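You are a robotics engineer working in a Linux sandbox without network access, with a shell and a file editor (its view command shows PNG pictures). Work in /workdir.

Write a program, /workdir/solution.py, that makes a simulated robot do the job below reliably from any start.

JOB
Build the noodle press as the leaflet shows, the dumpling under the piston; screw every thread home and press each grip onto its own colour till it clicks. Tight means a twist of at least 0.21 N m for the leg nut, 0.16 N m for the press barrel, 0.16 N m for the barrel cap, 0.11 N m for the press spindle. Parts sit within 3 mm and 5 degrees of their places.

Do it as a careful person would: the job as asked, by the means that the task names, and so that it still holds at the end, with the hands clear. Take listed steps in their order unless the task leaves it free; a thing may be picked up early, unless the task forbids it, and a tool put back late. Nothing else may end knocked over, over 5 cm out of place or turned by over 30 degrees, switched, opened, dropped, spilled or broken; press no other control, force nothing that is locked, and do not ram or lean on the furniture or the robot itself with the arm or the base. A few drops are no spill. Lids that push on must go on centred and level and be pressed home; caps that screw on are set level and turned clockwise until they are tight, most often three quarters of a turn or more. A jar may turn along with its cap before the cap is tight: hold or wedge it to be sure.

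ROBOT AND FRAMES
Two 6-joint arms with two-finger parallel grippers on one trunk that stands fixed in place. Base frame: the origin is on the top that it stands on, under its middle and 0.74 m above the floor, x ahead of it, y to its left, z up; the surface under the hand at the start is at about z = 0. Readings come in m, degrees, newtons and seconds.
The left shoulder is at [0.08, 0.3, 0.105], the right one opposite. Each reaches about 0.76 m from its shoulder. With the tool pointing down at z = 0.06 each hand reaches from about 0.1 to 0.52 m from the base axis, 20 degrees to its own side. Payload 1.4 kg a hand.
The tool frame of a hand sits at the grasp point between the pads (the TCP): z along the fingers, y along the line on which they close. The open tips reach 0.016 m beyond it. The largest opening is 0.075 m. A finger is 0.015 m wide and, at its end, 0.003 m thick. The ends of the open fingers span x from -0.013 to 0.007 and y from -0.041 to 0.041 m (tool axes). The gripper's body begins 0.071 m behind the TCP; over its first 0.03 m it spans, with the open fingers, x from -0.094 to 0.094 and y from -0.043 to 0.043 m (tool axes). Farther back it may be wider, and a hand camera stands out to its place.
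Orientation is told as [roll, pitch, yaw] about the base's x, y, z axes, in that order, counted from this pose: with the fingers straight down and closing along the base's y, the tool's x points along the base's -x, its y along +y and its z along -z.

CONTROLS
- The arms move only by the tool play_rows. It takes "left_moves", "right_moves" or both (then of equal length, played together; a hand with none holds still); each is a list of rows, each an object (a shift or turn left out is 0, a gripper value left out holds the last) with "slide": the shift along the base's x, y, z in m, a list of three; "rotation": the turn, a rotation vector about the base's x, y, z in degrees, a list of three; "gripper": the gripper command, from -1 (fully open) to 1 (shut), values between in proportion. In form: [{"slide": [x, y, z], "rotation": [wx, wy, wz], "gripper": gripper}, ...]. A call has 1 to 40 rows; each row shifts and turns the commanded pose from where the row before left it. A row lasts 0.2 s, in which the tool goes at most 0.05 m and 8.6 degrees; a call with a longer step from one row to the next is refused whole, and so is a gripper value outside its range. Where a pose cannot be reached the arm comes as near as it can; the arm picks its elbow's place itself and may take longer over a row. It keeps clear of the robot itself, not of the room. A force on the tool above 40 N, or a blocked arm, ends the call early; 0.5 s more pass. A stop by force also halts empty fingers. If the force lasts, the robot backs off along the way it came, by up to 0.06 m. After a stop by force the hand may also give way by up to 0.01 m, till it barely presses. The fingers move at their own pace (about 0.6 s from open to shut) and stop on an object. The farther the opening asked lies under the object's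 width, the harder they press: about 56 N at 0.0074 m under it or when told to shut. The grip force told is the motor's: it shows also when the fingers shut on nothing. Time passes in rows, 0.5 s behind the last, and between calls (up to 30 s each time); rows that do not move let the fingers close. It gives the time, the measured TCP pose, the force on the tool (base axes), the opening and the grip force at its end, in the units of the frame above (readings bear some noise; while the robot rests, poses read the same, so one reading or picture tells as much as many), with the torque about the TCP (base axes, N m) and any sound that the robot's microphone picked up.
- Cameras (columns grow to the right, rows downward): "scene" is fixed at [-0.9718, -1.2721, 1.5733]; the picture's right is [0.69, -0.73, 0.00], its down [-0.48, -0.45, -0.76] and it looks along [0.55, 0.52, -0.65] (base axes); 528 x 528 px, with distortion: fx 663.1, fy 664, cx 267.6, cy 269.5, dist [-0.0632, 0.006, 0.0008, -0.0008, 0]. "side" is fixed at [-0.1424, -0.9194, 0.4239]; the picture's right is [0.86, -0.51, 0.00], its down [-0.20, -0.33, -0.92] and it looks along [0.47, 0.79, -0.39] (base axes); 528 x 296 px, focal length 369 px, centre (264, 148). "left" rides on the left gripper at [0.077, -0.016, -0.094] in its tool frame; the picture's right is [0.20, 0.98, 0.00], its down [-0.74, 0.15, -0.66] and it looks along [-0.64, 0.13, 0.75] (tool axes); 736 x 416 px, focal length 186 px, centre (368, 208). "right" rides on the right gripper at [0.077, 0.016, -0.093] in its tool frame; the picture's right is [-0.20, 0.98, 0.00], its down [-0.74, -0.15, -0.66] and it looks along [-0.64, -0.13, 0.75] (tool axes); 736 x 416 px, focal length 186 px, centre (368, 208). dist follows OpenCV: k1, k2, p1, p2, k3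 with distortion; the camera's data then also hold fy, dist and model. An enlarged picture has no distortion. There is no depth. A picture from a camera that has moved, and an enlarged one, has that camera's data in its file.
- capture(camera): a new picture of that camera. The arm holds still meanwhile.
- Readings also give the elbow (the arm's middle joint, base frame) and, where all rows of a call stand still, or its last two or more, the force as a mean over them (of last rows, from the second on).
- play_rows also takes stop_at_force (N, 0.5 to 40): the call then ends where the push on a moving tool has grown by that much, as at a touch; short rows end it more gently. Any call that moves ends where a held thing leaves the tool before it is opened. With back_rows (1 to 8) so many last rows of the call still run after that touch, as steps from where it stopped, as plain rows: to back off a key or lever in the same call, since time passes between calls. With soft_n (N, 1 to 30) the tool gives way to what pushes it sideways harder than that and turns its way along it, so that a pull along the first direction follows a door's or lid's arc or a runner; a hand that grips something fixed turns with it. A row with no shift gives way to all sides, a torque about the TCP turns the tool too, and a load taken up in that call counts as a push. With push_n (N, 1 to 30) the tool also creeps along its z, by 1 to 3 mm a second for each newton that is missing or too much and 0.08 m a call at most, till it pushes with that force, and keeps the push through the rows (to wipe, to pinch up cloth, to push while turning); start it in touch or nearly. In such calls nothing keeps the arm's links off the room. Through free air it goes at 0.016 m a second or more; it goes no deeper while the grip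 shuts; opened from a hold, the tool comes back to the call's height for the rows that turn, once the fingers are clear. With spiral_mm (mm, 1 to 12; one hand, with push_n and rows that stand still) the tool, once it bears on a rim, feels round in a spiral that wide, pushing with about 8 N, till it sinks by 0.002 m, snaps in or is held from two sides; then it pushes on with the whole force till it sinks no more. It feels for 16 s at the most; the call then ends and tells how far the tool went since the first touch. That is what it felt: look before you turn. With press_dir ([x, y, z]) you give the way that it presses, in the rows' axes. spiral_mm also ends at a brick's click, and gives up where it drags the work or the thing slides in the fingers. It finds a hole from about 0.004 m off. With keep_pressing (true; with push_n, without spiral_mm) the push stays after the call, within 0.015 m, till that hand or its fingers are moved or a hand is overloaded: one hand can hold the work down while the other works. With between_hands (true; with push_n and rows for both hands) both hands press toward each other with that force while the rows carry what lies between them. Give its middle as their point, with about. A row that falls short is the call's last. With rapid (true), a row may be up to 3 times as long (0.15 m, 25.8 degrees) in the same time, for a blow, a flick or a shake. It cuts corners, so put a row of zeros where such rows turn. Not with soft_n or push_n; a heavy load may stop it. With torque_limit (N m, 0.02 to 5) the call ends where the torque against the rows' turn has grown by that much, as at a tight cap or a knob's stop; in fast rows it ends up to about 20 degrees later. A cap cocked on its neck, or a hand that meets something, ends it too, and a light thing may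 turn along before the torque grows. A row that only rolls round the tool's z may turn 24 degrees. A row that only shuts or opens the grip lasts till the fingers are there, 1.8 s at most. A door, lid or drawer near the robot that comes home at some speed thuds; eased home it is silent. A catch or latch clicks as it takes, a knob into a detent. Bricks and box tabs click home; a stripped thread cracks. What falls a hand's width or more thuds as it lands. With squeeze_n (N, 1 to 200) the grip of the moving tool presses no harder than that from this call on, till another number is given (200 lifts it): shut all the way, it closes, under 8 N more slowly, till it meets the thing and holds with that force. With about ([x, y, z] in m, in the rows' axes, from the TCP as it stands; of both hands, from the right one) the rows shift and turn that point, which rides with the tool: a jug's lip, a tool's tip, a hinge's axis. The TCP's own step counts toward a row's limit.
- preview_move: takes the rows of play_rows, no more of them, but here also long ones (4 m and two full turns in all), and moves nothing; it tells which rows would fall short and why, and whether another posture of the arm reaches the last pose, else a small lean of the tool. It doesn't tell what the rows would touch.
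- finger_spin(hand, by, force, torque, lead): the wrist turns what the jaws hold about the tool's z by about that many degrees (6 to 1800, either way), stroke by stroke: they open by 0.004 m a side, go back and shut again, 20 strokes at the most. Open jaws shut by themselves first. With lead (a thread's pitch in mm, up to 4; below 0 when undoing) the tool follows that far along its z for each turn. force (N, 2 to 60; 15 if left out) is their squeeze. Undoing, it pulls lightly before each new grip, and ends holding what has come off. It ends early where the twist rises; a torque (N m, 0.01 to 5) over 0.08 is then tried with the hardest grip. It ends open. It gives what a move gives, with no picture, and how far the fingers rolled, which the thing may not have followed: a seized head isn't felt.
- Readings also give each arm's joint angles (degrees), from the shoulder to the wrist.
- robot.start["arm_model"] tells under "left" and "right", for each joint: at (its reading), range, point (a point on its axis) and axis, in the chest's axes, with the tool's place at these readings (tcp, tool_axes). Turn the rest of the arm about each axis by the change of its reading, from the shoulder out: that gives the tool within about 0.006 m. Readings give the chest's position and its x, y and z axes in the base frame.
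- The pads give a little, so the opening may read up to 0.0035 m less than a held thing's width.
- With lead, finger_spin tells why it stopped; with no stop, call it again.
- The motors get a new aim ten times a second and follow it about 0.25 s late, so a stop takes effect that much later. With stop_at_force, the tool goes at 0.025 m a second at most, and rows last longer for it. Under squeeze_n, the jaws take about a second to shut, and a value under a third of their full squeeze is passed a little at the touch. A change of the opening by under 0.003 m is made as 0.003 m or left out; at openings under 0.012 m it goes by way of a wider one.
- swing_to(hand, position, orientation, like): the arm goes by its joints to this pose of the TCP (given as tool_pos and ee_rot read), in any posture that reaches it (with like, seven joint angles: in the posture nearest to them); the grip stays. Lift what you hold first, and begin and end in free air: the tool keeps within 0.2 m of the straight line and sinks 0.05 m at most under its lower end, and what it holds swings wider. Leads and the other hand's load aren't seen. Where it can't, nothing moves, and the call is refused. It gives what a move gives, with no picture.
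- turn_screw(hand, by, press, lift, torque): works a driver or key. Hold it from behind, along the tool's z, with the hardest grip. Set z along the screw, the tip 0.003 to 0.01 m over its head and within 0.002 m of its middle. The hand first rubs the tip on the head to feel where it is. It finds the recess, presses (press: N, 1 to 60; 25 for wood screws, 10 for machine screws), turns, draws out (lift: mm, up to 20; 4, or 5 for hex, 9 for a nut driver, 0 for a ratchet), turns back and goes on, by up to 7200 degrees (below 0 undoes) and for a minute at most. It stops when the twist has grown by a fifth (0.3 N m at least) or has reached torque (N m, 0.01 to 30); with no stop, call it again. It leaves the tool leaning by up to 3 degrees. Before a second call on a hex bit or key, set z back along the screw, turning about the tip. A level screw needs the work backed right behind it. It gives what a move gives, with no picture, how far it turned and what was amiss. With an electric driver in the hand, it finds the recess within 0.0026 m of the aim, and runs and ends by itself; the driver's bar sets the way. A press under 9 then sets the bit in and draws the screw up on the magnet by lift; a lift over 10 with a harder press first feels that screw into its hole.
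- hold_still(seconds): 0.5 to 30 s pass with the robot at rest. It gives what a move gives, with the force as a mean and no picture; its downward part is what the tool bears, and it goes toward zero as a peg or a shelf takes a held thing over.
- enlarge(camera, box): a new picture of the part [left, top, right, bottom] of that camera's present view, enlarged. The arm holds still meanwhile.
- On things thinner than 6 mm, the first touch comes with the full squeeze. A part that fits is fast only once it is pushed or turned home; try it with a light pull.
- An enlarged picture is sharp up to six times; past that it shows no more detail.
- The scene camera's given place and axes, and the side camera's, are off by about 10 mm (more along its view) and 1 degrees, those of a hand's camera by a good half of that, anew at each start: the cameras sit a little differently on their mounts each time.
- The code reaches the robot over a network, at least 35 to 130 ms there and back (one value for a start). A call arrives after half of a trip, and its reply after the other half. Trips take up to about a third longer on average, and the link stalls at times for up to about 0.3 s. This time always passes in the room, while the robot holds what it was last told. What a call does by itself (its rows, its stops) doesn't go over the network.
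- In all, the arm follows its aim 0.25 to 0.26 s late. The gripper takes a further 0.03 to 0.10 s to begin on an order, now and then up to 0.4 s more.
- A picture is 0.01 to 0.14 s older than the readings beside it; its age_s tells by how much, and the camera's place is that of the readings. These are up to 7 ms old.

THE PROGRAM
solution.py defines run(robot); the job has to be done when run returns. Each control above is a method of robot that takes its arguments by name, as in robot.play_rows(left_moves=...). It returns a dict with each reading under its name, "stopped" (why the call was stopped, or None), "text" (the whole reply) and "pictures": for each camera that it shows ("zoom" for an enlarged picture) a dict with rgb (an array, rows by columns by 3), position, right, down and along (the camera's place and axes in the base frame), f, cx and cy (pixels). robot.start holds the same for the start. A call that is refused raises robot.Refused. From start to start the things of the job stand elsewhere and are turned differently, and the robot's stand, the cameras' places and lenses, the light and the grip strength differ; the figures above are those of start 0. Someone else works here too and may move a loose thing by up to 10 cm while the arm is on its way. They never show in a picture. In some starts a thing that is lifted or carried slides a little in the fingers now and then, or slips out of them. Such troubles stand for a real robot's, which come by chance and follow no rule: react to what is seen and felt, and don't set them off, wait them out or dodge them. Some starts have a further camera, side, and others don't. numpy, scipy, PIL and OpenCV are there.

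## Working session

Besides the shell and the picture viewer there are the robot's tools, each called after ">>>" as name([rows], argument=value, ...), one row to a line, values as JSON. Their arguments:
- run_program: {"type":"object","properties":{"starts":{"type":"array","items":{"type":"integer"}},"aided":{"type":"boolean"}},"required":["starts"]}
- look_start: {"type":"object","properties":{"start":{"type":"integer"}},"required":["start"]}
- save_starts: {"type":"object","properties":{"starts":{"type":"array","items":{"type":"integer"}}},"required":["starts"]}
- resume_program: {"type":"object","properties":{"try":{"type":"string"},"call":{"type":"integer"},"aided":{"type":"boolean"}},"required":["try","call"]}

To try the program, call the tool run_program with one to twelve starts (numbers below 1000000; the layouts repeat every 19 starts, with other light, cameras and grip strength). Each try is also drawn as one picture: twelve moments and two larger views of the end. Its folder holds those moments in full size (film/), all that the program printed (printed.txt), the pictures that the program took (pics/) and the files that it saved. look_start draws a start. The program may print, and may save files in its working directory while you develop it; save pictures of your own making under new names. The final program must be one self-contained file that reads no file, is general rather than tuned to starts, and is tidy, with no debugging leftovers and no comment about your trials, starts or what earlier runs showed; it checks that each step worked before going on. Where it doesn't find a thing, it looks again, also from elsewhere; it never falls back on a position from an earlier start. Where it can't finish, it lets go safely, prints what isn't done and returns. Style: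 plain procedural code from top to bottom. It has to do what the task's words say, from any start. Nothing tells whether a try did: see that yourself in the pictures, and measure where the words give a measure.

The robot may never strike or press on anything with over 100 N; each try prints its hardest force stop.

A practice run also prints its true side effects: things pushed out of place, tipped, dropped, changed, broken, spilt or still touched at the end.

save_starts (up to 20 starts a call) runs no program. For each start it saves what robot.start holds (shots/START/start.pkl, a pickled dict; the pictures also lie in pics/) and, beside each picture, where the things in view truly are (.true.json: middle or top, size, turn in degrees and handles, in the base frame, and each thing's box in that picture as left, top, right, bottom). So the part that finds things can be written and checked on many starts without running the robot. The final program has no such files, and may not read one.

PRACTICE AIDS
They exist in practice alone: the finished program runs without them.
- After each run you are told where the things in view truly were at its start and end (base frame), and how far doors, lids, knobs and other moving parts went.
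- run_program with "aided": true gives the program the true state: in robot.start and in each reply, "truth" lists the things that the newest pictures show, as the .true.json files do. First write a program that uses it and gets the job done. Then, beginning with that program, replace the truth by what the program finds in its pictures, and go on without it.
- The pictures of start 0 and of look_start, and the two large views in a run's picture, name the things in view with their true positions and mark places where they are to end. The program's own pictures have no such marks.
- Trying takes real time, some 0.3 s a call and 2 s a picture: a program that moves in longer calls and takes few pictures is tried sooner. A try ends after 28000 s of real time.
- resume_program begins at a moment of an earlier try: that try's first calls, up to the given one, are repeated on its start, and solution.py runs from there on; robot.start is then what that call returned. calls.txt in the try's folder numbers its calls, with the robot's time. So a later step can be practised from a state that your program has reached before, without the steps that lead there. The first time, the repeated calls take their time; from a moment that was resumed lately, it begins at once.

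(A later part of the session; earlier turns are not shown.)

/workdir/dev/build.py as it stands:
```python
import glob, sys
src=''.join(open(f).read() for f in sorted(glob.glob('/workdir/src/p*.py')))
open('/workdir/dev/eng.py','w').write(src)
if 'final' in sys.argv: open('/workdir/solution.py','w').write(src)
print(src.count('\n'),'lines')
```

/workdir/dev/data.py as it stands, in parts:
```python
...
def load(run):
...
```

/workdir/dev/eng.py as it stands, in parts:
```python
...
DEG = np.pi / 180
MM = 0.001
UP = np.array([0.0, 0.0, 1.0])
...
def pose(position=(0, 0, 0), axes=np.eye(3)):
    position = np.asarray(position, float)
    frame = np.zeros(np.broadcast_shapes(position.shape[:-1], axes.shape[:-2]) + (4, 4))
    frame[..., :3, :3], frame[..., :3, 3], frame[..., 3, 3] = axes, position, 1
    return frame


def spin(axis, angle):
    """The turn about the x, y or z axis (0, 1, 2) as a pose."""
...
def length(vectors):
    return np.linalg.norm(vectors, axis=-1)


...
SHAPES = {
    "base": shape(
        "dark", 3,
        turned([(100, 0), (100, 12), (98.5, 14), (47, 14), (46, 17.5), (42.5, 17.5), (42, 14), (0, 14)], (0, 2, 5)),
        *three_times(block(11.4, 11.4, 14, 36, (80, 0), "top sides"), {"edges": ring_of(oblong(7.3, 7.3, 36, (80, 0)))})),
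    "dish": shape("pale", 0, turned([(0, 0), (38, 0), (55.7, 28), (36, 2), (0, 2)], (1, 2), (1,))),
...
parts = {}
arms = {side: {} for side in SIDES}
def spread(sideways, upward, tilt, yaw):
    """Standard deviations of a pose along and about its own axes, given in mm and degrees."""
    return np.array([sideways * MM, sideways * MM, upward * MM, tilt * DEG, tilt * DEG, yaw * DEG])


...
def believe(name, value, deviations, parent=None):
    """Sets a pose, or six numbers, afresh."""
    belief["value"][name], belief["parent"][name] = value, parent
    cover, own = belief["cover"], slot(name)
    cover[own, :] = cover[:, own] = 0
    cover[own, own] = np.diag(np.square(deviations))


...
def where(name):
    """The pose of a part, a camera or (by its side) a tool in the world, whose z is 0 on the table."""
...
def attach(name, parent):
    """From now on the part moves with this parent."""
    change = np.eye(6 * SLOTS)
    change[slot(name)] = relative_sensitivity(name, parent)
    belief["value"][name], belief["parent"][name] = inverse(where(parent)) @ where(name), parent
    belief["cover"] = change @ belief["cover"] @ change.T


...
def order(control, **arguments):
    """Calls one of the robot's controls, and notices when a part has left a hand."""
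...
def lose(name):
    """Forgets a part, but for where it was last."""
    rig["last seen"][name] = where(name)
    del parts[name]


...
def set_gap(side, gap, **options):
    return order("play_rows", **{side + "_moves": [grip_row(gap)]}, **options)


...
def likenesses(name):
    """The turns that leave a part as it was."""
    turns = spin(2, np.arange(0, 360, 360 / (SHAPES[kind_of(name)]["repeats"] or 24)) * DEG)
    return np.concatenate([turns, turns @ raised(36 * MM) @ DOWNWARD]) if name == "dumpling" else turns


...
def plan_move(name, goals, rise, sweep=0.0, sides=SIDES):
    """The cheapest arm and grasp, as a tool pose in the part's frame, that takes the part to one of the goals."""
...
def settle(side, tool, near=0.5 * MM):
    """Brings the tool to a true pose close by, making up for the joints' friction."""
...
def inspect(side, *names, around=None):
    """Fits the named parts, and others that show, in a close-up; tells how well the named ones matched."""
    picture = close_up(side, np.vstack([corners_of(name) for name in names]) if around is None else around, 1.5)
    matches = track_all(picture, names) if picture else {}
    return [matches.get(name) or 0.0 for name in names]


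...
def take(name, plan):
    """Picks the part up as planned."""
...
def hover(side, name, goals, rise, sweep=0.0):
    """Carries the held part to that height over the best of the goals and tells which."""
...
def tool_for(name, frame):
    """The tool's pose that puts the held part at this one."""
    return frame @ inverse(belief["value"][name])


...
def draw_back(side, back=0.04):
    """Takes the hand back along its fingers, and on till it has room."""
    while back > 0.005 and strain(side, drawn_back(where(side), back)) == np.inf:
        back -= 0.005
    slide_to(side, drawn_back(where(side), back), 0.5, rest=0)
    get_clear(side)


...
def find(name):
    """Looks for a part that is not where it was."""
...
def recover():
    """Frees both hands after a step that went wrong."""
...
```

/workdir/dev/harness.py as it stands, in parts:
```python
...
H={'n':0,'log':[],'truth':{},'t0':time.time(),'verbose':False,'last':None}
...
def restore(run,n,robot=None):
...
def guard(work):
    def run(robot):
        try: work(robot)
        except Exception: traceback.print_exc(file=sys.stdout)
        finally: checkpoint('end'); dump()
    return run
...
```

```bash
cd /workdir && cat dev/harness.py dev/traced.py dev/full.py dev/lg.py dev/sh.py; echo ------; cat solution.py
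```

```text
import sys, time, pickle, traceback, os
from dbg import *
import eng
H={'n':0,'log':[],'truth':{},'t0':time.time(),'verbose':False,'last':None}
_order=eng.order
def order(control,**kw):
    t=time.time()
    H['n']+=1
    try: r=_order(control,**kw)
    except Trouble: print('   [%d] TROUBLE in order'%H['n']); raise
    H['wait']=H.get('wait',0)+time.time()-t
    if r.get('truth'): H['truth']=r['truth']
    d={k:v for k,v in r.items() if k not in('pictures',)}
    d['pictures']={c:{a:b for a,b in p.items() if a!='rgb'} for c,p in r.get('pictures',{}).items()}
    H['log'].append((H['n'],control,kw,d))
    if 'left_tool_pos' in r: H['last']=r
    extra=[l for l in r.get('text','').split('\n') if l and not l.startswith(('left_','right_','chest','t:','left joints','right joints','truth','stops so far'))] if control not in('capture','enlarge','preview_move') else []
    if extra: print('   [%d] %s'%(H['n'],' | '.join(extra)[:200]))
    return r
eng.order=order
def state(): return dict(belief=belief,parts=list(parts),arms=arms,rig={k:v for k,v in rig.items() if k!='robot'},n=H['n'])
def checkpoint(label):
    pickle.dump(state(),open('ck_%d.pkl'%H['n'],'wb'))
    print('== [%d] %s  sim %.0f real %.0f (waiting %.0f)'%(H['n'],label,H['last']['t'] if H['last'] else 0,time.time()-H['t0'],H.get('wait',0)))
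def restore(run,n,robot=None):
    import glob
    s=pickle.load(open(glob.glob(f'/workdir/runs/{run}*/ck_{n}.pkl')[0],'rb'))
    belief.update(s['belief']); parts.clear(); parts.update({k:SHAPES[kind_of(k)] for k in s['parts']})
    for k in SIDES: arms[k].clear(); arms[k].update(s['arms'][k])
    rig.update(s['rig']); rig['robot']=robot; H['n']=s['n']
    rig.setdefault('last seen',{}); rig.setdefault('unrest',0); rig.setdefault('done',[]); rig.setdefault('mat',np.zeros((0,3)))
    if robot is not None: note_reading(robot.start); H['last']=robot.start; H['truth']=robot.start.get('truth',[])
    if 'mount 1' not in parts:
        add_part("pole", pose(-ROOT["left"]), FIXED, "left root")
        for number, side in enumerate(SIDES, 1): add_part(f"mount {number}", raised(-ROOT[side][2]), FIXED, side + " root")
def dump(): pickle.dump(H['log'],open('log.pkl','wb'))
def gauge(tr):
    """world <- truth transform from matched parts"""
    A=[];B=[]
    for n in('base','dish','plate','barrel','cap','spindle','die','piston'):
        if n in parts and n in tr: A.append(tr[n][:2,3]); B.append(where(n)[:2,3])
    A=np.array(A);B=np.array(B)
    k=length(A-B-(A-B)[0])<.04; A=A[k];B=B[k]
    a=A-A.mean(0);b=B-B.mean(0); ang=np.arctan2((a[:,0]*b[:,1]-a[:,1]*b[:,0]).sum(),(a*b).sum()+1e-9)
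    return pose([*B.mean(0),0])@spin(2,ang)@pose([*-A.mean(0),0])
def compare(truth):
    tr=truth_poses(truth); G=gauge(tr); print('  gauge',mmdeg(twist_of(G))[[0,1,5]],end=' '); errs=[]
    for n,T in tr.items():
        c=[m for m in parts if kind_of(m)==kind_of(n)]; T=G@T
        if not c: continue
        ax=SHAPES[kind_of(n)]['middle']*[0,0,1]; mid=apply(T,ax); m=min(c,key=lambda m:length(apply(where(m),ax)-mid)); d=(apply(where(m),ax)-mid)/MM
        if length(d)>4: print('OFF',n,d.round(0),end='; ')
        else: errs.append(length(d))
    print('median %.1f'%np.median(errs),'missing:',[n for n in LOOSE_PARTS+('leaflet','spindle') if n not in parts])
def guard(work):
    def run(robot):
        try: work(robot)
        except Exception: traceback.print_exc(file=sys.stdout)
        finally: checkpoint('end'); dump()
    return run
def save(pic,name,**kw): cv2.imwrite(name+'.png',overlay(pic,**kw)[:,:,::-1])
PICS=[]
_track_all=eng.track_all
def track_all(picture,first=()):
    r=_track_all(picture,first)
    if H.get('show'):
        open('matches.txt','a').write('[%d] '%H['n']+' '.join('%s %.2f'%(k,v) for k,v in r.items() if v is not None)+'\n')
        st=state(); st['belief']=belief|{'cover':belief['cover'].astype(np.float32)}
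        pickle.dump((st,{'rgb':cv2.imencode('.jpg',picture['rgb'],[cv2.IMWRITE_JPEG_QUALITY,97])[1],'f':picture['f'],'cx':picture['centre'][0]+.5,'cy':picture['centre'][1]+.5},picture['side']),open('s%04d.pkl'%H['n'],'wb'))
    return r
eng.track_all=track_all
def tell(label,side,name=None,frame=None):
    r=H['last']
    print('[%d] t%.0f %s'%(H['n'],r['t'],label),'F',np.round(r.get(side+'_mean force',r[side+'_wrist_force']),1),'T',np.round(r[side+'_ft_torque'],2),'gap %.1f/%.0fN'%(r[side+'_finger_gap']/MM,r[side+'_finger_force']),'' if name is None else mmdeg(miss_of(name,frame)).round(1))
def truth_of(word):
    return [(t['centre'],t['yaw'],t['tilt'],t['foot_top_z']) for t in H['truth'] if word in t['name']]

def snapshot(path):
    s,shot,side=pickle.load(open(path,'rb'))
    if shot['rgb'].ndim<3: shot['rgb']=cv2.imdecode(shot['rgb'],1); s['belief']['cover']=s['belief']['cover'].astype(float)+1e-11*np.eye(len(s['belief']['cover']))
    belief.update(s['belief']); parts.clear(); parts.update({k:SHAPES[kind_of(k)] for k in s['parts']})
    for k in SIDES: arms[k].clear(); arms[k].update(s['arms'][k])
    rig.update(s['rig']); return prepare(side,shot)
from harness import *
import builtins
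def near_truth(name):
    if name not in parts: return []
    return [(t[0][:2],t[1],t[2],t[3][0]) for t in truth_of(kind_of(name).split()[0] if 'grip' in name else kind_of(name)) if length(t[0]-middle_of(name))<.035][:1]
def wrap(fn,before=None,after=None):
    f=getattr(eng,fn)
    def g(*a,**k):
        x=before(*a,**k) if before else None
        r=f(*a,**k)
        if after: after(r,x,*a,**k)
        return r
    setattr(eng,fn,g)
def now(): return '[%d t%.0f]'%(H['n'],H['last']['t'])
def F(side): r=H['last']; return 'F%s T%.2f g%.1f'%(np.round(r[side+'_wrist_force']).astype(int),r[side+'_ft_torque'][2],r[side+'_finger_gap']/MM)
def rel(name,holder,seat): return mmdeg(miss_of(name,where(holder)@seat)).round(1)[:5] if name in parts else None
wrap('take',lambda name,plan: print(now(),'take',name,plan['side'],'cost %.2f placing %.2f tilt %.0f'%(plan['cost'],plan['placing'],lean(plan['grasp']@DOWNWARD)/DEG),where(name)[:3,3].round(3)))
wrap('set_down',lambda side,name,frames: print(now(),'set down',name))
wrap('look_at_fit',lambda side,name,holder,seat: rel(name,holder,seat),lambda r,x,side,name,holder,seat: print('  ',now(),'fit %.2f'%r,x,rel(name,holder,seat),F(side),near_truth(name)))
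wrap('enter',None,lambda r,x,side,name,holder,seat: print('  ',now(),'entered' if r else 'NOT ENTERED',rel(name,holder,seat),F(side)))
wrap('wind',None,lambda r,x,side,name,angle,pace,**o: print('  ',now(),'wind %.0f/%.0f tilt %.0f z%.1f'%(r[0]/DEG,angle/DEG,lean(where(side)@DOWNWARD)/DEG,where(name)[2,3]/MM),F(side),near_truth(name)))
wrap('height_in_thread',None,lambda r,x,side,name,holder,seat: print('  ',now(),'height %.1f'%(r/MM)))
wrap('find',lambda name: print(now(),'find',name),lambda r,x,name: print(now(),'found',name,where(name)[:3,3].round(3),'lean %.0f'%(lean(where(name))/DEG),near_truth(name)))
def _done(r,x,name,holder,height):
    print(now(),'DONE' if r else 'FAILED',name,near_truth(name)); checkpoint(name)
wrap('install',None,_done)
def do(*names):
    for step in STEPS:
        if step[0] in names: assert eng.install(*step)
wrap('lower',None,lambda r,x,side,name,frame: print('  ',now(),'lowered',mmdeg(miss_of(name,frame)).round(1)[:5],F(side),near_truth(name)))
wrap('push',None,lambda r,x,side,way,force,seconds,**o: print('  ',now(),'push',force,F(side),where(side)[:3,3].round(4),[near_truth(n) for n in held_by(side)]))
def _stock(r,x):
    compare(H['truth']) if H['truth'] else None; checkpoint('stock')
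wrap('take_stock',None,_stock)
_fl=eng.fit_loosely
def _loose(name,picture,dev):
    r=_fl(name,picture,dev)
    if r and dev[4]>.1 and r['match']>.5: print('  ',now(),'SLID?',name,'%.2f'%r['match'],mmdeg(r['change']).round(1))
    return r
eng.fit_loosely=_loose
def whole(robot):
    H['last']=robot.start; H['truth']=robot.start.get('truth',[]); H['show']=1
    eng.run(robot)
import sys; sys.path.insert(0,'/workdir/dev')
from traced import *
import contextlib
def run(robot):
    with open('trace.txt','w',buffering=1) as f, contextlib.redirect_stdout(f):
        guard(whole)(robot)
    L=open('trace.txt').read().split('\n')
    keep=[l[:130] for l in L if l and not l.startswith((' ','==','[')) or 'FAILED' in l or 'SLID' in l]
    print('\n'.join(keep[-25:]))
import pickle,numpy as np,sys,glob
run,a,b=sys.argv[1],int(sys.argv[2]),int(sys.argv[3])
L=pickle.load(open(glob.glob(f'/workdir/runs/{run}*/log.pkl')[0],'rb')); last={}
for n,c,k,d in L:
    side='left' if 'left_moves' in k else 'right'
    if c=='play_rows' and a<=n<=b:
        rows=k[side+'_moves']; p=np.array(d[side+'_tool_pos'])*1000
        print(n,side[0],len(rows),'cmd',np.round(np.sum([r.get('slide',[0,0,0]) for r in rows],axis=0)*1000,1),'rot',np.round(np.sum([r.get('rotation',[0,0,0]) for r in rows],axis=0),1),'got',np.round(p-last.get(side,p),1),'F',d[side+'_wrist_force'],'gap',d[side+'_finger_gap'],d['stopped'] or '',{x:y for x,y in k.items() if 'moves' not in x and y},np.round(d[side+'_joint angles']).astype(int) if len(sys.argv)>4 else '')
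    elif a<=n<=b: print(n,c)
    for s in('left','right'):
        if s+'_tool_pos' in d: last[s]=np.array(d[s+'_tool_pos'])*1000
# usage: sh.py run cols [numbers or a-b ...]  -> pics/a.png overlays drawn from snapshots
from harness import *
import glob
run=sorted(glob.glob('/workdir/runs/%s*'%sys.argv[1]))[-1]; cols=int(sys.argv[2])
fs=sorted(glob.glob(run+'/s[0-9]*.pkl')); sel=[]
for a in sys.argv[3:]:
    lo,hi=(map(int,a.split('-')) if '-' in a else (int(a),int(a)))
    sel+=[f for f in fs if lo<=int(f[-8:-4])<=hi]
ims=[]
for f in sel[:24]:
    i=np.ascontiguousarray(overlay(snapshot(f))[:,:,::-1]); size={1:(736,416),2:(736,416),3:(480,271)}.get(cols,(400,226))
    i=cv2.resize(i,size,interpolation=cv2.INTER_AREA)
    cv2.putText(i,f[-8:-4],(5,20),0,.6,(255,255,255),2); ims.append(i)
h,w=ims[0].shape[:2]; rows=-(-len(ims)//cols)
W=np.zeros((rows*h,cols*w,3),np.uint8)
for k,i in enumerate(ims): W[k//cols*h:k//cols*h+h,k%cols*w:k%cols*w+w]=i
cv2.imwrite('/workdir/pics/a.png',W); print(run,len(ims),'of',len(sel),W.shape)
------
import sys; sys.path.insert(0,'/workdir/dev')
from traced import *
import contextlib
def T(): return [t for t in H['truth'] if 'dump' in t['name']][0]
V={}
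def gf(side): return '%.1f/%.1f'%(arms[side]['gap']/MM,arms[side]['grip'])
def grip(side,name,plan):
    v=V['v']
    if v in 'ab': set_gap(side,.038,squeeze_n=200)
    elif v=='c': set_gap(side,0,squeeze_n=2)
    else: set_gap(side,0,squeeze_n=3.5)
    V['log']=[gf(side)]
    order('hold_still',seconds=.5); V['log'].append(gf(side))
    attach(name,side); parts[name]=SHAPES['squeezed dumpling']; arms[side]['held width']=.036
eng.grip_part=grip
def work(robot):
    restore('049',91,robot); name='dumpling'; out=[]
    place=np.array([.24,.46,0])
    for trial in range(24):
        v=V['v']='abcd'[trial%4]
        try:
            if name not in parts: eng.find(name)
            frames=pose(place+.062*UP)@likenesses(name)
            plan=plan_move(name,frames,.01,sides=['left']); side=plan['side']
            eng.take(name,plan)
            frame=frames[hover(side,name,frames,.01)]
            inspect(side,name); settle(side,tool_for(name,frame),.002); order('hold_still',seconds=.5); V['log'].append(gf(side))
            R=where(side)[:3,:3]; ex=-R[:,0]*[1,1,0]; ex/=length(ex); ey=np.cross(UP,ex)
            attach(name,None); parts[name]=SHAPES[name]; a=T()
            if v=='b': set_gap(side,.041); V['log'].append(gf(side)+' z%.0f'%(1000*(T()['centre'][2]-a['centre'][2])))
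            if v=='d':
                for s in (2,1): set_gap(side,0,squeeze_n=s); order('hold_still',seconds=1); V['log'].append(gf(side)+' z%.0f'%(1000*(T()['centre'][2]-a['centre'][2])))
            set_gap(side,.055,**({} if v=='d' else {'squeeze_n':200})); V['log'].append(gf(side))
            order('hold_still',seconds=.5)
            b=T(); d=np.array(b['centre'])-a['centre']
            out.append('%s tilt %d>%d dyaw %d shift %d %d  %s'%(v,a['tilt'],b['tilt'],b['yaw']-a['yaw'],round(d@ex*1000),round(d@ey*1000),' '.join(V['log']))); print(out[-1])
            draw_back(side)
            if b['tilt']<10 or b['tilt']>170: believe(name,pose((where(name)[:3,3]+d)*[1,1,0]),spread(2,.3,.3,1))
            else: lose(name)
        except Trouble as t: print(t); recover()
        finally: V['out']=out
def run(robot):
    with open('trace.txt','w',buffering=1) as f, contextlib.redirect_stdout(f): guard(work)(robot)
    print('\n'.join(sorted(V['out'])))
```

```bash
cd /workdir && ls runs/049_start1 | grep -v '^s[0-9]' | head -40; tail -30 runs/049_start1/printed.txt | cut -c1-400; echo; cat runs/050_start1/trace.txt | grep -v '^ ' | cut -c1-200 | head -50; cat runs/051_start1/trace.txt | cut -c1-200 | head -30
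```

```text
calls.txt
ck_126.pkl
ck_167.pkl
ck_198.pkl
ck_231.pkl
ck_264.pkl
ck_346.pkl
ck_438.pkl
ck_614.pkl
ck_650.pkl
ck_704.pkl
ck_733.pkl
ck_764.pkl
ck_862.pkl
ck_91.pkl
ck_934.pkl
ck_936.pkl
film
film.png
log.pkl
matches.txt
pics
printed.txt
solution.py
trace.txt
nut 3: it does not sit in its place
nut 3: it does not sit in its thread
spindle: it did not come tight
spindle: it did not come tight
spindle: it did not come tight
spindle: it did not come tight
spindle: it did not come tight
spindle: it did not come tight
spindle: it did not come tight
spindle: it did not come tight
spindle: it did not come tight
spindle: it did not come tight
[934 t1224] FAILED spindle []
Not done: spindle, red grip, green grip

[91 t90] take dumpling left cost 0.52 placing 0.26 tilt 8 [ 0.471  0.171 -0.   ]
a tilt 1>86 dyaw -25 shift -30 -1  38.3/1.9 38.4/2.8 38.3/2.4 55.3/0.1
[111 t113] find dumpling
[138 t131] found dumpling [0.228 0.452 0.02 ] lean 86 [([0.231, 0.442], -42.0, 86, -0.009)]
Traceback (most recent call last):
  File "/workdir/dev/harness.py", line 57, in run
    try: work(robot)
         ~~~~^^^^^^^
  File "solution.py", line 24, in work
    plan=plan_move(name,frames,.01,sides=['left']); side=plan['side']
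                                                         ~~~~^^^^^^^^
TypeError: 'NoneType' object is not subscriptable
== [138] end  sim 131 real 40 (waiting 33)cat: runs/050_start1/trace.txt: No such file or directory
```

```bash
cd /workdir && python - <<'E'
import json,glob
t=json.load(open(glob.glob('shots/1/pics/*scene.true.json')[0]))
t=t if isinstance(t,list) else t.get('things',t)
for x in t:
    print({k:v for k,v in x.items() if k not in('box',)})
E
```

```text
{'name': 'press base', 'centre': [0.33, 0.227, 0.018], 'size': [0.2, 0.2, 0.036], 'yaw': -90.0, 'tilt': 0, 'foot_top_z': [0.0, 0.036]}
{'name': 'noodle dish', 'centre': [0.086, 0.532, 0.014], 'size': [0.113, 0.11, 0.029], 'yaw': 18.0, 'tilt': 0, 'foot_top_z': [0.0, 0.029]}
{'name': 'press leg', 'centre': [0.493, 0.078, 0.054], 'size': [0.014, 0.014, 0.096], 'yaw': -106.0, 'tilt': 0, 'foot_top_z': [0.006, 0.102]}
{'name': 'press leg', 'centre': [0.48, 0.03, 0.054], 'size': [0.014, 0.014, 0.096], 'yaw': -106.0, 'tilt': 0, 'foot_top_z': [0.006, 0.102]}
{'name': 'press leg', 'centre': [0.466, -0.018, 0.054], 'size': [0.014, 0.014, 0.096], 'yaw': -106.0, 'tilt': 0, 'foot_top_z': [0.006, 0.102]}
{'name': 'press top plate', 'centre': [0.398, 0.486, 0.009], 'size': [0.164, 0.146, 0.017], 'yaw': -20.0, 'tilt': 0, 'foot_top_z': [0.0, 0.017]}
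{'name': 'noodle die', 'centre': [0.152, 0.097, 0.008], 'size': [0.054, 0.054, 0.015], 'yaw': 25.0, 'tilt': 0, 'foot_top_z': [0.0, 0.015]}
{'name': 'rice dumpling', 'centre': [0.482, 0.177, 0.018], 'size': [0.042, 0.042, 0.036], 'yaw': -75.0, 'tilt': 0, 'foot_top_z': [0.0, 0.036]}
{'name': 'press piston', 'centre': [0.252, -0.169, 0.015], 'size': [0.048, 0.048, 0.03], 'yaw': -20.0, 'tilt': 0, 'foot_top_z': [0.0, 0.03]}
{'name': 'leg nut', 'centre': [0.405, -0.14, 0.007], 'size': [0.028, 0.028, 0.014], 'yaw': 93.0, 'tilt': 0, 'foot_top_z': [0.0, 0.014]}
{'name': 'leg nut', 'centre': [0.183, -0.036, 0.007], 'size': [0.028, 0.028, 0.014], 'yaw': 163.0, 'tilt': 0, 'foot_top_z': [0.0, 0.014]}
{'name': 'leg nut', 'centre': [0.302, 0.04, 0.007], 'size': [0.028, 0.028, 0.014], 'yaw': -86.0, 'tilt': 0, 'foot_top_z': [0.0, 0.014]}
{'name': 'press barrel', 'centre': [0.322, 0.705, 0.039], 'size': [0.072, 0.072, 0.078], 'yaw': -150.0, 'tilt': 0, 'foot_top_z': [0.0, 0.078]}
{'name': 'barrel cap', 'centre': [0.102, 0.003, 0.014], 'size': [0.062, 0.062, 0.027], 'yaw': 93.0, 'tilt': 0, 'foot_top_z': [0.0, 0.027]}
{'name': 'press spindle', 'centre': [0.449, -0.076, 0.046], 'size': [0.104, 0.016, 0.079], 'yaw': -16.0, 'tilt': 0, 'foot_top_z': [0.006, 0.085]}
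{'name': 'red spindle grip', 'centre': [0.237, 0.378, 0.011], 'size': [0.021, 0.021, 0.028], 'yaw': -88.0, 'tilt': 90, 'foot_top_z': [0.0, 0.021]}
```

```bash
cd /workdir && cat runs/050_start1/printed.txt | cut -c1-200 | grep -v '^ ' | head -50; cat runs/050_start1/solution.py | head -50
```

```text
[0.2  0.48 0.  ]
[91 t90] take dumpling left cost 0.52 placing 0.26 tilt 8 [ 0.471  0.171 -0.   ]
DROP 0 before tilt 3 after tilt 180 dyaw -130.0 shift out/side -67 49
[116 t118] take dumpling left cost 0.52 placing 0.26 tilt 8 [0.119 0.469 0.   ]
it is no longer where it was
[121 t122] find dumpling
[132 t131] found dumpling [ 0.12   0.465 -0.006] lean 1 [([0.133, 0.472], -148.0, 180, 0.0)]
[134 t133] take dumpling left cost 0.50 placing 0.27 tilt 8 [ 0.12   0.465 -0.006]
DROP 0 before tilt 179 after tilt 180 dyaw 0.0 shift out/side 4 0
[164 t161] take dumpling left cost 0.31 placing 0.27 tilt 8 [0.203 0.483 0.   ]
DROP 1 before tilt 179 after tilt 94 dyaw -28.0 shift out/side -29 23
[189 t184] find dumpling
[196 t190] found dumpling [0.182 0.479 0.02 ] lean 86 [([0.178, 0.479], 96.0, 94, -0.009)]
[203 t191] take dumpling left cost 3.01 placing 2.21 tilt 68 [0.182 0.479 0.02 ]
DROP 0 before tilt 175 after tilt 0 dyaw 159.0 shift out/side 7 -95
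[234 t222] take dumpling left cost 0.31 placing 0.27 tilt 8 [0.263 0.412 0.   ]
DROP 1 before tilt 1 after tilt 0 dyaw 0.0 shift out/side -3 3
[257 t245] take dumpling left cost 0.31 placing 0.27 tilt 8 [0.196 0.481 0.   ]
DROP 0 before tilt 2 after tilt 180 dyaw -149.0 shift out/side -29 58
[283 t268] take dumpling left cost 0.51 placing 0.27 tilt 8 [0.139 0.502 0.   ]
the fingers did not close on it
[299 t287] take dumpling left cost 0.48 placing 0.27 tilt 8 [0.139 0.503 0.   ]
DROP 0 before tilt 177 after tilt 0 dyaw 75.0 shift out/side -35 53
[322 t310] take dumpling left cost 0.56 placing 0.27 tilt 8 [0.139 0.498 0.   ]
DROP 1 before tilt 2 after tilt 180 dyaw -132.0 shift out/side -75 47
[347 t335] take dumpling left cost 0.37 placing 0.27 tilt 8 [0.114 0.462 0.   ]
DROP 0 before tilt 178 after tilt 0 dyaw 155.0 shift out/side -30 60
[376 t361] take dumpling left cost 0.40 placing 0.27 tilt 8 [0.136 0.502 0.   ]
the fingers did not close on it
== [394] end  sim 380 real 272 (waiting 207)
import sys; sys.path.insert(0,'/workdir/dev')
from traced import *
def T(): return [t for t in H['truth'] if 'dump' in t['name']][0]
def work(robot):
    restore('049',91,robot); H['show']=1; name='dumpling'
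    place=free_places(name,['left'])[0]; print(place)
    for trial in range(12):
        try:
            if name not in parts: eng.find(name)
            frames=pose(place+.062*UP)@likenesses(name)
            plan=plan_move(name,frames,.01,sides=['left']); side=plan['side']
            eng.take(name,plan)
            frame=frames[hover(side,name,frames,.01)]
            inspect(side,name); settle(side,tool_for(name,frame),.001); order('hold_still',seconds=.5)
            a=T(); R=where(side)[:3,:3]; ex=-R[:,0]*[1,1,0]; ex/=length(ex); ey=np.cross(UP,ex)
            attach(name,None); parts[name]=SHAPES[name]
            if trial%2==0: set_gap(side,.075,squeeze_n=200)
            else:
                set_gap(side,arms[side]['gap']+.012,squeeze_n=200)
            order('hold_still',seconds=.5)
            b=T(); d=np.array(b['centre'])-a['centre']
            print('DROP',trial%2,'before tilt',a['tilt'],'after tilt',b['tilt'],'dyaw',b['yaw']-a['yaw'],'shift out/side',round(d@ex*1000),round(d@ey*1000))
            draw_back(side)
            if b['tilt']<10 or b['tilt']>170: believe(name,pose((where(name)[:3,3]+d)*[1,1,0]),spread(2,.3,.3,1))
            else: lose(name)
        except Trouble as t: print(t); recover()
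run=guard(work)
```

View /workdir/start0/pics/000_scene.png

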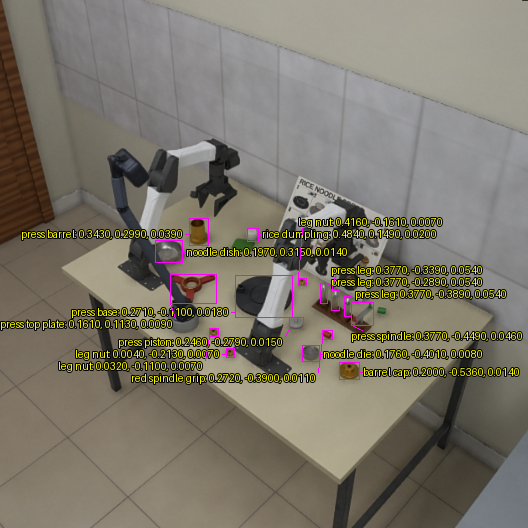

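```bash
cd /workdir && python - <<'E'
import json,glob,collections
S=collections.defaultdict(list)
for s in range(19):
    seen={}
    for f in glob.glob(f'shots/{s}/pics/*.true.json'):
        t=json.load(open(f)); t=t if isinstance(t,list) else t.get('things',t)
        for x in t: seen[x['name']]=(tuple(x['size']),x['tilt'],tuple(x['foot_top_z']))
    for k,v in seen.items(): S[k].append((s,v))
for k,v in S.items():
    c=collections.defaultdict(list)
    for s,x in v: c[x].append(s)
    print(k,dict(c))
E
```

```text
press base {((0.2, 0.2, 0.036), 0, (0.0, 0.036)): [0, 1, 2, 3, 4, 5, 6, 7, 8, 9, 10, 11, 12, 13, 14, 15, 16, 17, 18]}
noodle dish {((0.113, 0.11, 0.029), 0, (0.0, 0.029)): [0, 1, 2, 3, 4, 5, 6, 7, 8, 9, 10, 11, 12, 13, 14, 15, 16, 17, 18]}
press leg {((0.014, 0.014, 0.096), 0, (0.006, 0.102)): [0, 1, 2, 3, 4, 5, 6, 7, 8, 9, 10, 11, 12, 13, 14, 15, 16, 17, 18]}
press top plate {((0.164, 0.146, 0.017), 0, (0.0, 0.017)): [0, 1, 2, 3, 4, 5, 6, 7, 8, 9, 10, 11, 12, 13, 14, 15, 16, 17, 18]}
noodle die {((0.054, 0.054, 0.015), 0, (0.0, 0.015)): [0, 1, 2, 3, 4, 5, 6, 7, 8, 9, 10, 11, 12, 13, 14, 15, 16, 17, 18]}
rice dumpling {((0.042, 0.042, 0.036), 8, (-0.002, 0.042)): [0], ((0.042, 0.042, 0.036), 0, (0.0, 0.036)): [1, 2, 4, 5, 6, 7, 8, 9, 10, 11, 12, 13, 14, 15, 16, 17, 18], ((0.042, 0.042, 0.036), 10, (-0.002, 0.043)): [3]}
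press piston {((0.048, 0.048, 0.03), 0, (0.0, 0.03)): [0, 1, 2, 3, 4, 5, 6, 7, 8, 9, 10, 11, 12, 13, 14, 15, 16, 17, 18]}
leg nut {((0.028, 0.028, 0.014), 0, (0.0, 0.014)): [0, 1, 2, 3, 4, 5, 6, 7, 8, 9, 10, 11, 12, 13, 14, 15, 16, 17, 18]}
press barrel {((0.072, 0.072, 0.078), 0, (0.0, 0.078)): [0, 1, 2, 3, 4, 5, 6, 7, 8, 9, 10, 11, 12, 13, 14, 15, 16, 17, 18]}
barrel cap {((0.062, 0.062, 0.027), 0, (0.0, 0.027)): [0, 1, 2, 3, 4, 5, 6, 7, 8, 9, 10, 11, 12, 13, 14, 15, 16, 17, 18]}
press spindle {((0.104, 0.016, 0.079), 0, (0.006, 0.085)): [0, 1, 2, 3, 4, 5, 6, 7, 8, 9, 10, 11, 12, 13, 14, 15, 16, 17, 18]}
red spindle grip {((0.021, 0.021, 0.028), 90, (0.0, 0.021)): [0, 1, 2, 3, 4, 5, 6, 7, 8, 9, 10, 11, 12, 13, 14, 15, 16, 17, 18]}
green spindle grip {((0.021, 0.021, 0.028), 90, (0.0, 0.021)): [10, 15]}
```

```bash
cd /workdir && python - <<'E'
import pickle,glob
for run in ('011_start0','021_start0','040_start0','049_start1','050_start1'):
    try: L=pickle.load(open(f'runs/{run}/log.pkl','rb'))
    except Exception as e: print(run,e); continue
    last=None; out=[]
    for n,c,k,d in L:
        for t in d.get('truth') or []:
            if 'dump' in t['name']:
                v=(tuple(t['centre']),t['yaw'],t['tilt'])
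                if v!=last: out.append((n,d.get('t'),v))
                last=v
    print(run,len(out))
    for o in out[:28]: print('  ',o)
E
```

```text
011_start0 1
   (1, 1.4, ((0.484, 0.149, 0.02), 95.0, 8))
021_start0 1
   (145, 186.6, ((0.484, 0.149, 0.02), 95.0, 8))
040_start0 1
   (398, 532.6, ((0.484, 0.149, 0.02), 95.0, 8))
049_start1 30
   (1, 1.6, ((0.482, 0.177, 0.018), -75.0, 0))
   (719, 968.7, ((0.485, 0.176, 0.038), -75.0, 0))
   (721, 970.7, ((0.491, 0.199, 0.089), -76.0, 3))
   (722, 972.9, ((0.361, 0.225, 0.229), -50.0, 8))
   (723, 974.5, ((0.332, 0.228, 0.201), -31.0, 4))
   (724, None, ((0.331, 0.228, 0.201), -31.0, 4))
   (725, 975.7, ((0.326, 0.229, 0.195), -31.0, 5))
   (726, 976.7, ((0.331, 0.227, 0.193), -31.0, 4))
   (727, 977.5, ((0.331, 0.228, 0.191), -32.0, 3))
   (728, 979.0, ((0.332, 0.228, 0.186), -32.0, 3))
   (729, 980.2, ((0.332, 0.228, 0.18), -32.0, 3))
   (731, 981.8, ((0.329, 0.227, 0.12), -54.0, 62))
   (762, 1014.8, ((0.329, 0.228, 0.12), -56.0, 65))
   (799, 1049.2, ((0.329, 0.228, 0.12), -62.0, 70))
   (805, 1057.6, ((0.329, 0.228, 0.12), -63.0, 70))
   (806, 1060.4, ((0.329, 0.228, 0.12), -63.0, 71))
   (821, 1085.6, ((0.329, 0.228, 0.12), -64.0, 71))
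   (825, 1093.6, ((0.329, 0.228, 0.12), -64.0, 72))
   (836, 1112.6, ((0.329, 0.228, 0.12), -65.0, 72))
   (843, 1125.2, ((0.329, 0.228, 0.12), -65.0, 73))
   (847, 1131.3, ((0.329, 0.228, 0.12), -66.0, 73))
   (856, 1143.3, ((0.329, 0.228, 0.12), -67.0, 73))
   (857, 1144.7, ((0.329, 0.228, 0.12), -67.0, 74))
   (861, 1150.8, ((0.329, 0.228, 0.12), -68.0, 74))
   (888, 1178.8, ((0.329, 0.228, 0.119), -68.0, 74))
   (889, 1180.8, ((0.329, 0.228, 0.119), -68.0, 75))
   (896, 1187.9, ((0.329, 0.228, 0.119), -69.0, 75))
   (904, 1197.0, ((0.329, 0.228, 0.119), -70.0, 75))
050_start1 80
   (92, 91.3, ((0.482, 0.177, 0.018), -75.0, 0))
   (102, 103.5, ((0.481, 0.176, 0.018), -75.0, 0))
   (104, 105.5, ((0.481, 0.176, 0.04), -75.0, 1))
   (106, 109.3, ((0.212, 0.486, 0.091), -17.0, 3))
   (108, 110.6, ((0.211, 0.48, 0.081), -18.0, 4))
   (109, 111.4, ((0.215, 0.483, 0.079), -18.0, 3))
   (110, 112.2, ((0.215, 0.484, 0.078), -18.0, 2))
   (111, 113.3, ((0.215, 0.484, 0.078), -18.0, 3))
   (112, 114.4, ((0.133, 0.472, 0.018), -148.0, 180))
   (150, 147.4, ((0.13, 0.47, 0.018), -149.0, 180))
   (153, 149.4, ((0.131, 0.471, 0.042), -149.0, 180))
   (156, 153.5, ((0.212, 0.485, 0.091), 127.0, 178))
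   (157, None, ((0.211, 0.485, 0.091), 127.0, 178))
   (158, 154.8, ((0.21, 0.48, 0.084), 125.0, 180))
   (159, 155.6, ((0.213, 0.484, 0.08), 125.0, 179))
   (160, 156.4, ((0.213, 0.484, 0.079), 125.0, 179))
   (162, 158.5, ((0.216, 0.487, 0.018), 125.0, 180))
   (178, None, ((0.216, 0.487, 0.018), 124.0, 180))
   (179, 174.6, ((0.218, 0.489, 0.042), 124.0, 179))
   (181, 176.3, ((0.217, 0.485, 0.089), 124.0, 179))
   (182, None, ((0.216, 0.483, 0.089), 124.0, 179))
   (183, 177.4, ((0.21, 0.477, 0.083), 124.0, 178))
   (184, 178.2, ((0.215, 0.482, 0.078), 124.0, 179))
   (185, 179.1, ((0.215, 0.483, 0.077), 124.0, 179))
   (187, 181.2, ((0.176, 0.479, 0.021), 92.0, 86))
   (188, 182.3, ((0.178, 0.479, 0.021), 96.0, 94))
   (215, 204.1, ((0.178, 0.478, 0.021), 96.0, 94))
   (218, 206.0, ((0.178, 0.482, 0.044), 96.0, 94))
```

```bash
cd /workdir && cat dev/dbg.py | head -60; cat > solution.py <<'E'
import sys; sys.path.insert(0,'/workdir/dev')
from traced import *
import contextlib
def T(): return [t for t in H['truth'] if 'dump' in t['name']][0]
V={'out':[]}
def gf(side): return '%.1f/%.1f'%(arms[side]['gap']/MM,arms[side]['grip'])
def grip(side,name,plan):
    set_gap(side,.038,squeeze_n=200)
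    V['log']=[gf(side)]
    attach(name,side); parts[name]=SHAPES['squeezed dumpling']; arms[side]['held width']=.036
eng.grip_part=grip
def work(robot):
    restore('049',91,robot); name='dumpling'; out=V['out']
    places=[np.array(p) for p in ([.24,.48,0],[.2,.5,0],[.2,.46,0],[.28,.52,0],[.16,.48,0])]
    for trial,h in enumerate([6,20,40,6,20,40,6,20,40,20,40,30,30,30]):
        try:
            if name not in parts: eng.find(name)
            for place in places:
                frames=pose(place+h*MM*UP)@likenesses(name)
                plan=plan_move(name,frames,.01,sides=['left'])
                if plan: break
            else:
                frames=pose(places[0]+.07*UP)@spin(2,np.arange(24)*15*DEG)@pose(axes=where(name)[:3,:3]); h=-1
                plan=plan_move(name,frames,.01,sides=['left'])
            side=plan['side']
            eng.take(name,plan)
            frame=frames[hover(side,name,frames,.01)]
            inspect(side,name); settle(side,tool_for(name,frame),.002); order('hold_still',seconds=.5); V['log'].append(gf(side))
            R=where(side)[:3,:3]; ex=-R[:,0]*[1,1,0]; ex/=length(ex); ey=np.cross(UP,ex)
            attach(name,None); parts[name]=SHAPES[name]; a=T()
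            set_gap(side,.055,squeeze_n=200); c=T()
            order('hold_still',seconds=.5)
            b=T(); d=np.array(b['centre'])-a['centre']
            out.append('h%02d (%d) tilt %d>%d>%d dyaw %d shift %d %d  %s'%(h,1000*a['centre'][2]-18,a['tilt'],c['tilt'],b['tilt'],b['yaw']-a['yaw'],round(d@ex*1000),round(d@ey*1000),' '.join(V['log']))); print(out[-1])
            draw_back(side)
            if b['tilt']<10 or b['tilt']>170: believe(name,pose((where(name)[:3,3]+d)*[1,1,0]),spread(2,.3,.3,1))
            else: lose(name)
        except Trouble as t: print(t); recover()
def run(robot):
    with open('trace.txt','w',buffering=1) as f, contextlib.redirect_stdout(f): guard(work)(robot)
    print('\n'.join(sorted(V['out'])))
E
python dev/build.py
```

```text
import pickle, numpy as np, cv2
import eng
from eng import *
NAMES={'press base':'base','noodle dish':'dish','press leg':'leg','press top plate':'plate','noodle die':'die','rice dumpling':'dumpling','press piston':'piston','leg nut':'nut','press barrel':'barrel','barrel cap':'cap','press spindle':'spindle','red spindle grip':'red grip','green spindle grip':'green grip'}
def truth_poses(truth):
    out={}
    for t in truth:
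        if t['name'] not in NAMES: continue
        k=NAMES[t['name']]; R=spin(2,t['yaw']*DEG); c=np.array(t['centre'],float)
        if 'grip' in k and t['tilt']>45: T=pose([c[0],c[1],0.0102])@R@spin(1,90*DEG)@raised(-0.014)
        else: T=pose([c[0],c[1],max(t['foot_top_z'][0],0)])@R
        if k=='plate': T=T@pose([0,-0.02,0])
        if k in('leg','nut'): k+=' %d'%(1+sum(n.startswith(k) for n in out))
        out[k]=T
    return out
def read_q(reply,side):
    ax=Rotation.from_euler("xyz",reply[side+"_ee_rot"],degrees=True).as_matrix()
    return solve_chain(pose(np.array(reply[side+"_tool_pos"])-ROOT[side],ax)@DOWNWARD)
def overlay(pic,names=None,gain=1.3,scale=1):
    im=cv2.convertScaleAbs(pic['rgb'],alpha=gain); im=cv2.resize(im,None,fx=scale,fy=scale,interpolation=cv2.INTER_CUBIC)
    C=inverse(where(pic['side']+' camera'))
    for n in names or parts:
        if not parts[n]['edges']: continue
        s,_=visible_edges(n,pic)
        if not len(s): continue
        u=(pixels_of(pic,apply(C@where(n),s[:,:3]))+.5)*scale-.5
        for p in u: cv2.circle(im,(int(p[0]*16),int(p[1]*16)),10,(0,255,255),-1,cv2.LINE_AA,4)
    return im
def sheet(ims,cols,path='/workdir/pics/a.png',size=None):
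    if size: ims=[cv2.resize(i,size,interpolation=cv2.INTER_AREA) for i in ims]
    h=max(i.shape[0] for i in ims); w=max(i.shape[1] for i in ims); rows=-(-len(ims)//cols)
    W=np.zeros((rows*h,cols*w,3),np.uint8)
    for k,i in enumerate(ims): W[k//cols*h:k//cols*h+i.shape[0],k%cols*w:k%cols*w+i.shape[1]]=i
    cv2.imwrite(path,W[:,:,::-1])
def mmdeg(t): return np.round(np.r_[t[:3]/MM,t[3:]/DEG],2)
np.set_printoptions(suppress=True,linewidth=200,precision=3)
2113 lines
```

>>> resume_program(try="049_start1", call=91, aided=true)

```text
start 1: the program ran to its end; ended at 368 s after 317 calls; force stops 0; side effects: none; picture: runs/052_start1/film.png
truly, at the start (base frame, m): press base middle [0.33, 0.227, 0.018], turned -90.0 degrees; noodle dish middle [0.086, 0.532, 0.014], turned 18.0 degrees; press leg middle [0.493, 0.078, 0.054], turned -106.0 degrees; press leg middle [0.48, 0.03, 0.054], turned -106.0 degrees; press leg middle [0.466, -0.018, 0.054], turned -106.0 degrees; press top plate middle [0.398, 0.486, 0.009], turned -20.0 degrees; noodle die middle [0.152, 0.097, 0.008], turned 25.0 degrees; rice dumpling middle [0.482, 0.177, 0.018], turned -75.0 degrees; press piston middle [0.252, -0.169, 0.015], turned -20.0 degrees; leg nut middle [0.405, -0.14, 0.007], turned 93.0 degrees; leg nut middle [0.183, -0.036, 0.007], turned 163.0 degrees; leg nut middle [0.302, 0.04, 0.007], turned -86.0 degrees; press barrel middle [0.322, 0.705, 0.039], turned -150.0 degrees; barrel cap middle [0.102, 0.003, 0.014], turned 93.0 degrees; press spindle middle [0.449, -0.076, 0.046], turned -16.0 degrees; red spindle grip middle [0.237, 0.378, 0.011], turned -88.0 degrees
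truly, at the end (base frame, m): press base middle [0.33, 0.227, 0.018], turned -90.0 degrees; noodle dish middle [0.086, 0.532, 0.014], turned 18.0 degrees; press leg middle [0.493, 0.078, 0.054], turned -106.0 degrees; press leg middle [0.48, 0.03, 0.054], turned -106.0 degrees; press leg middle [0.466, -0.018, 0.054], turned -106.0 degrees; press top plate middle [0.398, 0.486, 0.009], turned -20.0 degrees; noodle die middle [0.152, 0.097, 0.008], turned 25.0 degrees; rice dumpling middle [0.253, 0.484, 0.018], turned -21.0 degrees; press piston middle [0.252, -0.169, 0.015], turned -20.0 degrees; leg nut middle [0.405, -0.14, 0.007], turned 93.0 degrees; leg nut middle [0.183, -0.036, 0.007], turned 163.0 degrees; leg nut middle [0.302, 0.04, 0.007], turned -86.0 degrees; press barrel middle [0.322, 0.705, 0.039], turned -150.0 degrees; barrel cap middle [0.102, 0.003, 0.014], turned 93.0 degrees; press spindle middle [0.449, -0.076, 0.046], turned -16.0 degrees; red spindle grip middle [0.237, 0.378, 0.011], turned -88.0 degrees
h06 (4) tilt 1>0>0 dyaw 0 shift 0 0  38.5/1.8 38.5/1.7
h06 (4) tilt 2>0>0 dyaw 0 shift -1 1  38.3/2.4 38.4/2.0
h06 (5) tilt 1>0>0 dyaw -1 shift -3 0  38.8/1.7 38.2/2.5
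h20 (19) tilt 1>0>0 dyaw 0 shift 0 0  36.5/3.8 36.5/3.9
h20 (19) tilt 1>0>0 dyaw 1 shift -6 0  36.8/2.9 36.8/4.0
h20 (20) tilt 1>0>0 dyaw 0 shift -3 0  38.4/2.6 38.4/2.2
h20 (20) tilt 1>0>0 dyaw 0 shift -4 -1  36.8/3.6 36.8/3.5
h30 (28) tilt 1>0>0 dyaw 0 shift 1 1  38.4/1.8 38.4/1.6
h30 (30) tilt 1>0>0 dyaw 0 shift -1 1  37.2/2.5 37.2/3.2
h30 (30) tilt 1>0>0 dyaw 0 shift -2 2  38.5/1.0 38.2/2.4
h40 (39) tilt 1>0>0 dyaw -1 shift 1 0  38.2/2.5 38.2/2.0
h40 (39) tilt 1>0>0 dyaw 0 shift -1 0  37.1/3.2 37.1/4.1
h40 (40) tilt 1>0>0 dyaw 0 shift -1 0  38.2/3.0 38.2/2.1
h40 (40) tilt 1>0>0 dyaw 0 shift -2 1  37.4/3.1 37.4/2.9
```

```bash
cd /workdir && sed -i 's/enumerate(\[6,20,40,6,20,40,6,20,40,20,40,30,30,30\])/enumerate([45,50,45,50,50,55,55,50,55,60,50,60,45,60,55,60])/' solution.py && sed -i 's/^eng.grip_part=grip/eng.grip_part=grip; GRASPS["dumpling"]=[((0,0),(31,),42,(0,),0,0)]/' solution.py && grep -n "enumerate\|GRASPS" solution.py
```

```text
11:eng.grip_part=grip; GRASPS["dumpling"]=[((0,0),(31,),42,(0,),0,0)]
15:    for trial,h in enumerate([45,50,45,50,50,55,55,50,55,60,50,60,45,60,55,60]):
```

>>> resume_program(try="049_start1", call=91, aided=true)

```text
start 1: the program ran to its end; ended at 489 s after 426 calls; force stops 0; side effects: none; picture: runs/053_start1/film.png
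truly, at the start (base frame, m): press base middle [0.33, 0.227, 0.018], turned -90.0 degrees; noodle dish middle [0.086, 0.532, 0.014], turned 18.0 degrees; press leg middle [0.493, 0.078, 0.054], turned -106.0 degrees; press leg middle [0.48, 0.03, 0.054], turned -106.0 degrees; press leg middle [0.466, -0.018, 0.054], turned -106.0 degrees; press top plate middle [0.398, 0.486, 0.009], turned -20.0 degrees; noodle die middle [0.152, 0.097, 0.008], turned 25.0 degrees; rice dumpling middle [0.482, 0.177, 0.018], turned -75.0 degrees; press piston middle [0.252, -0.169, 0.015], turned -20.0 degrees; leg nut middle [0.405, -0.14, 0.007], turned 93.0 degrees; leg nut middle [0.183, -0.036, 0.007], turned 163.0 degrees; leg nut middle [0.302, 0.04, 0.007], turned -86.0 degrees; press barrel middle [0.322, 0.705, 0.039], turned -150.0 degrees; barrel cap middle [0.102, 0.003, 0.014], turned 93.0 degrees; press spindle middle [0.449, -0.076, 0.046], turned -16.0 degrees; red spindle grip middle [0.237, 0.378, 0.011], turned -88.0 degrees
truly, at the end (base frame, m): press base middle [0.33, 0.227, 0.018], turned -90.0 degrees; noodle dish middle [0.086, 0.532, 0.014], turned 18.0 degrees; press leg middle [0.493, 0.078, 0.054], turned -106.0 degrees; press leg middle [0.48, 0.03, 0.054], turned -106.0 degrees; press leg middle [0.466, -0.018, 0.054], turned -106.0 degrees; press top plate middle [0.398, 0.486, 0.009], turned -20.0 degrees; noodle die middle [0.152, 0.097, 0.008], turned 25.0 degrees; rice dumpling middle [0.249, 0.479, 0.018], turned 92.0 degrees; press piston middle [0.252, -0.169, 0.015], turned -20.0 degrees; leg nut middle [0.405, -0.14, 0.007], turned 93.0 degrees; leg nut middle [0.183, -0.036, 0.007], turned 163.0 degrees; leg nut middle [0.302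, 0.04, 0.007], turned -86.0 degrees; press barrel middle [0.322, 0.705, 0.039], turned -150.0 degrees; barrel cap middle [0.102, 0.003, 0.014], turned 93.0 degrees; press spindle middle [0.449, -0.076, 0.046], turned -16.0 degrees; red spindle grip middle [0.237, 0.378, 0.011], turned -88.0 degrees
h45 (42) tilt 2>180>180 dyaw -79 shift -83 45  38.3/1.5 38.3/1.7
h50 (0) tilt 180>180>180 dyaw 0 shift 0 0  35.4/4.3 38.2/0.0
h50 (50) tilt 180>180>180 dyaw 0 shift 0 0  37.7/0.4 37.8/0.4
h50 (52) tilt 180>180>180 dyaw 0 shift 0 0  39.0/0.8 38.2/0.9
h55 (54) tilt 180>180>180 dyaw 0 shift 0 0  38.2/0.4 38.2/0.5
h55 (55) tilt 180>180>180 dyaw 0 shift 4 1  38.2/0.8 38.2/0.7
h55 (55) tilt 1>0>0 dyaw -1 shift 1 1  38.3/1.8 38.3/1.6
h55 (56) tilt 180>180>180 dyaw 1 shift 0 1  38.0/0.0 38.2/0.7
h60 (61) tilt 0>0>0 dyaw 0 shift -6 1  36.6/2.9 36.6/3.9
h60 (61) tilt 180>180>180 dyaw 0 shift 0 0  39.0/0.0 38.2/0.9
h60 (63) tilt 178>87>87 dyaw -15 shift -8 -35  37.9/0.9 37.9/0.7
```

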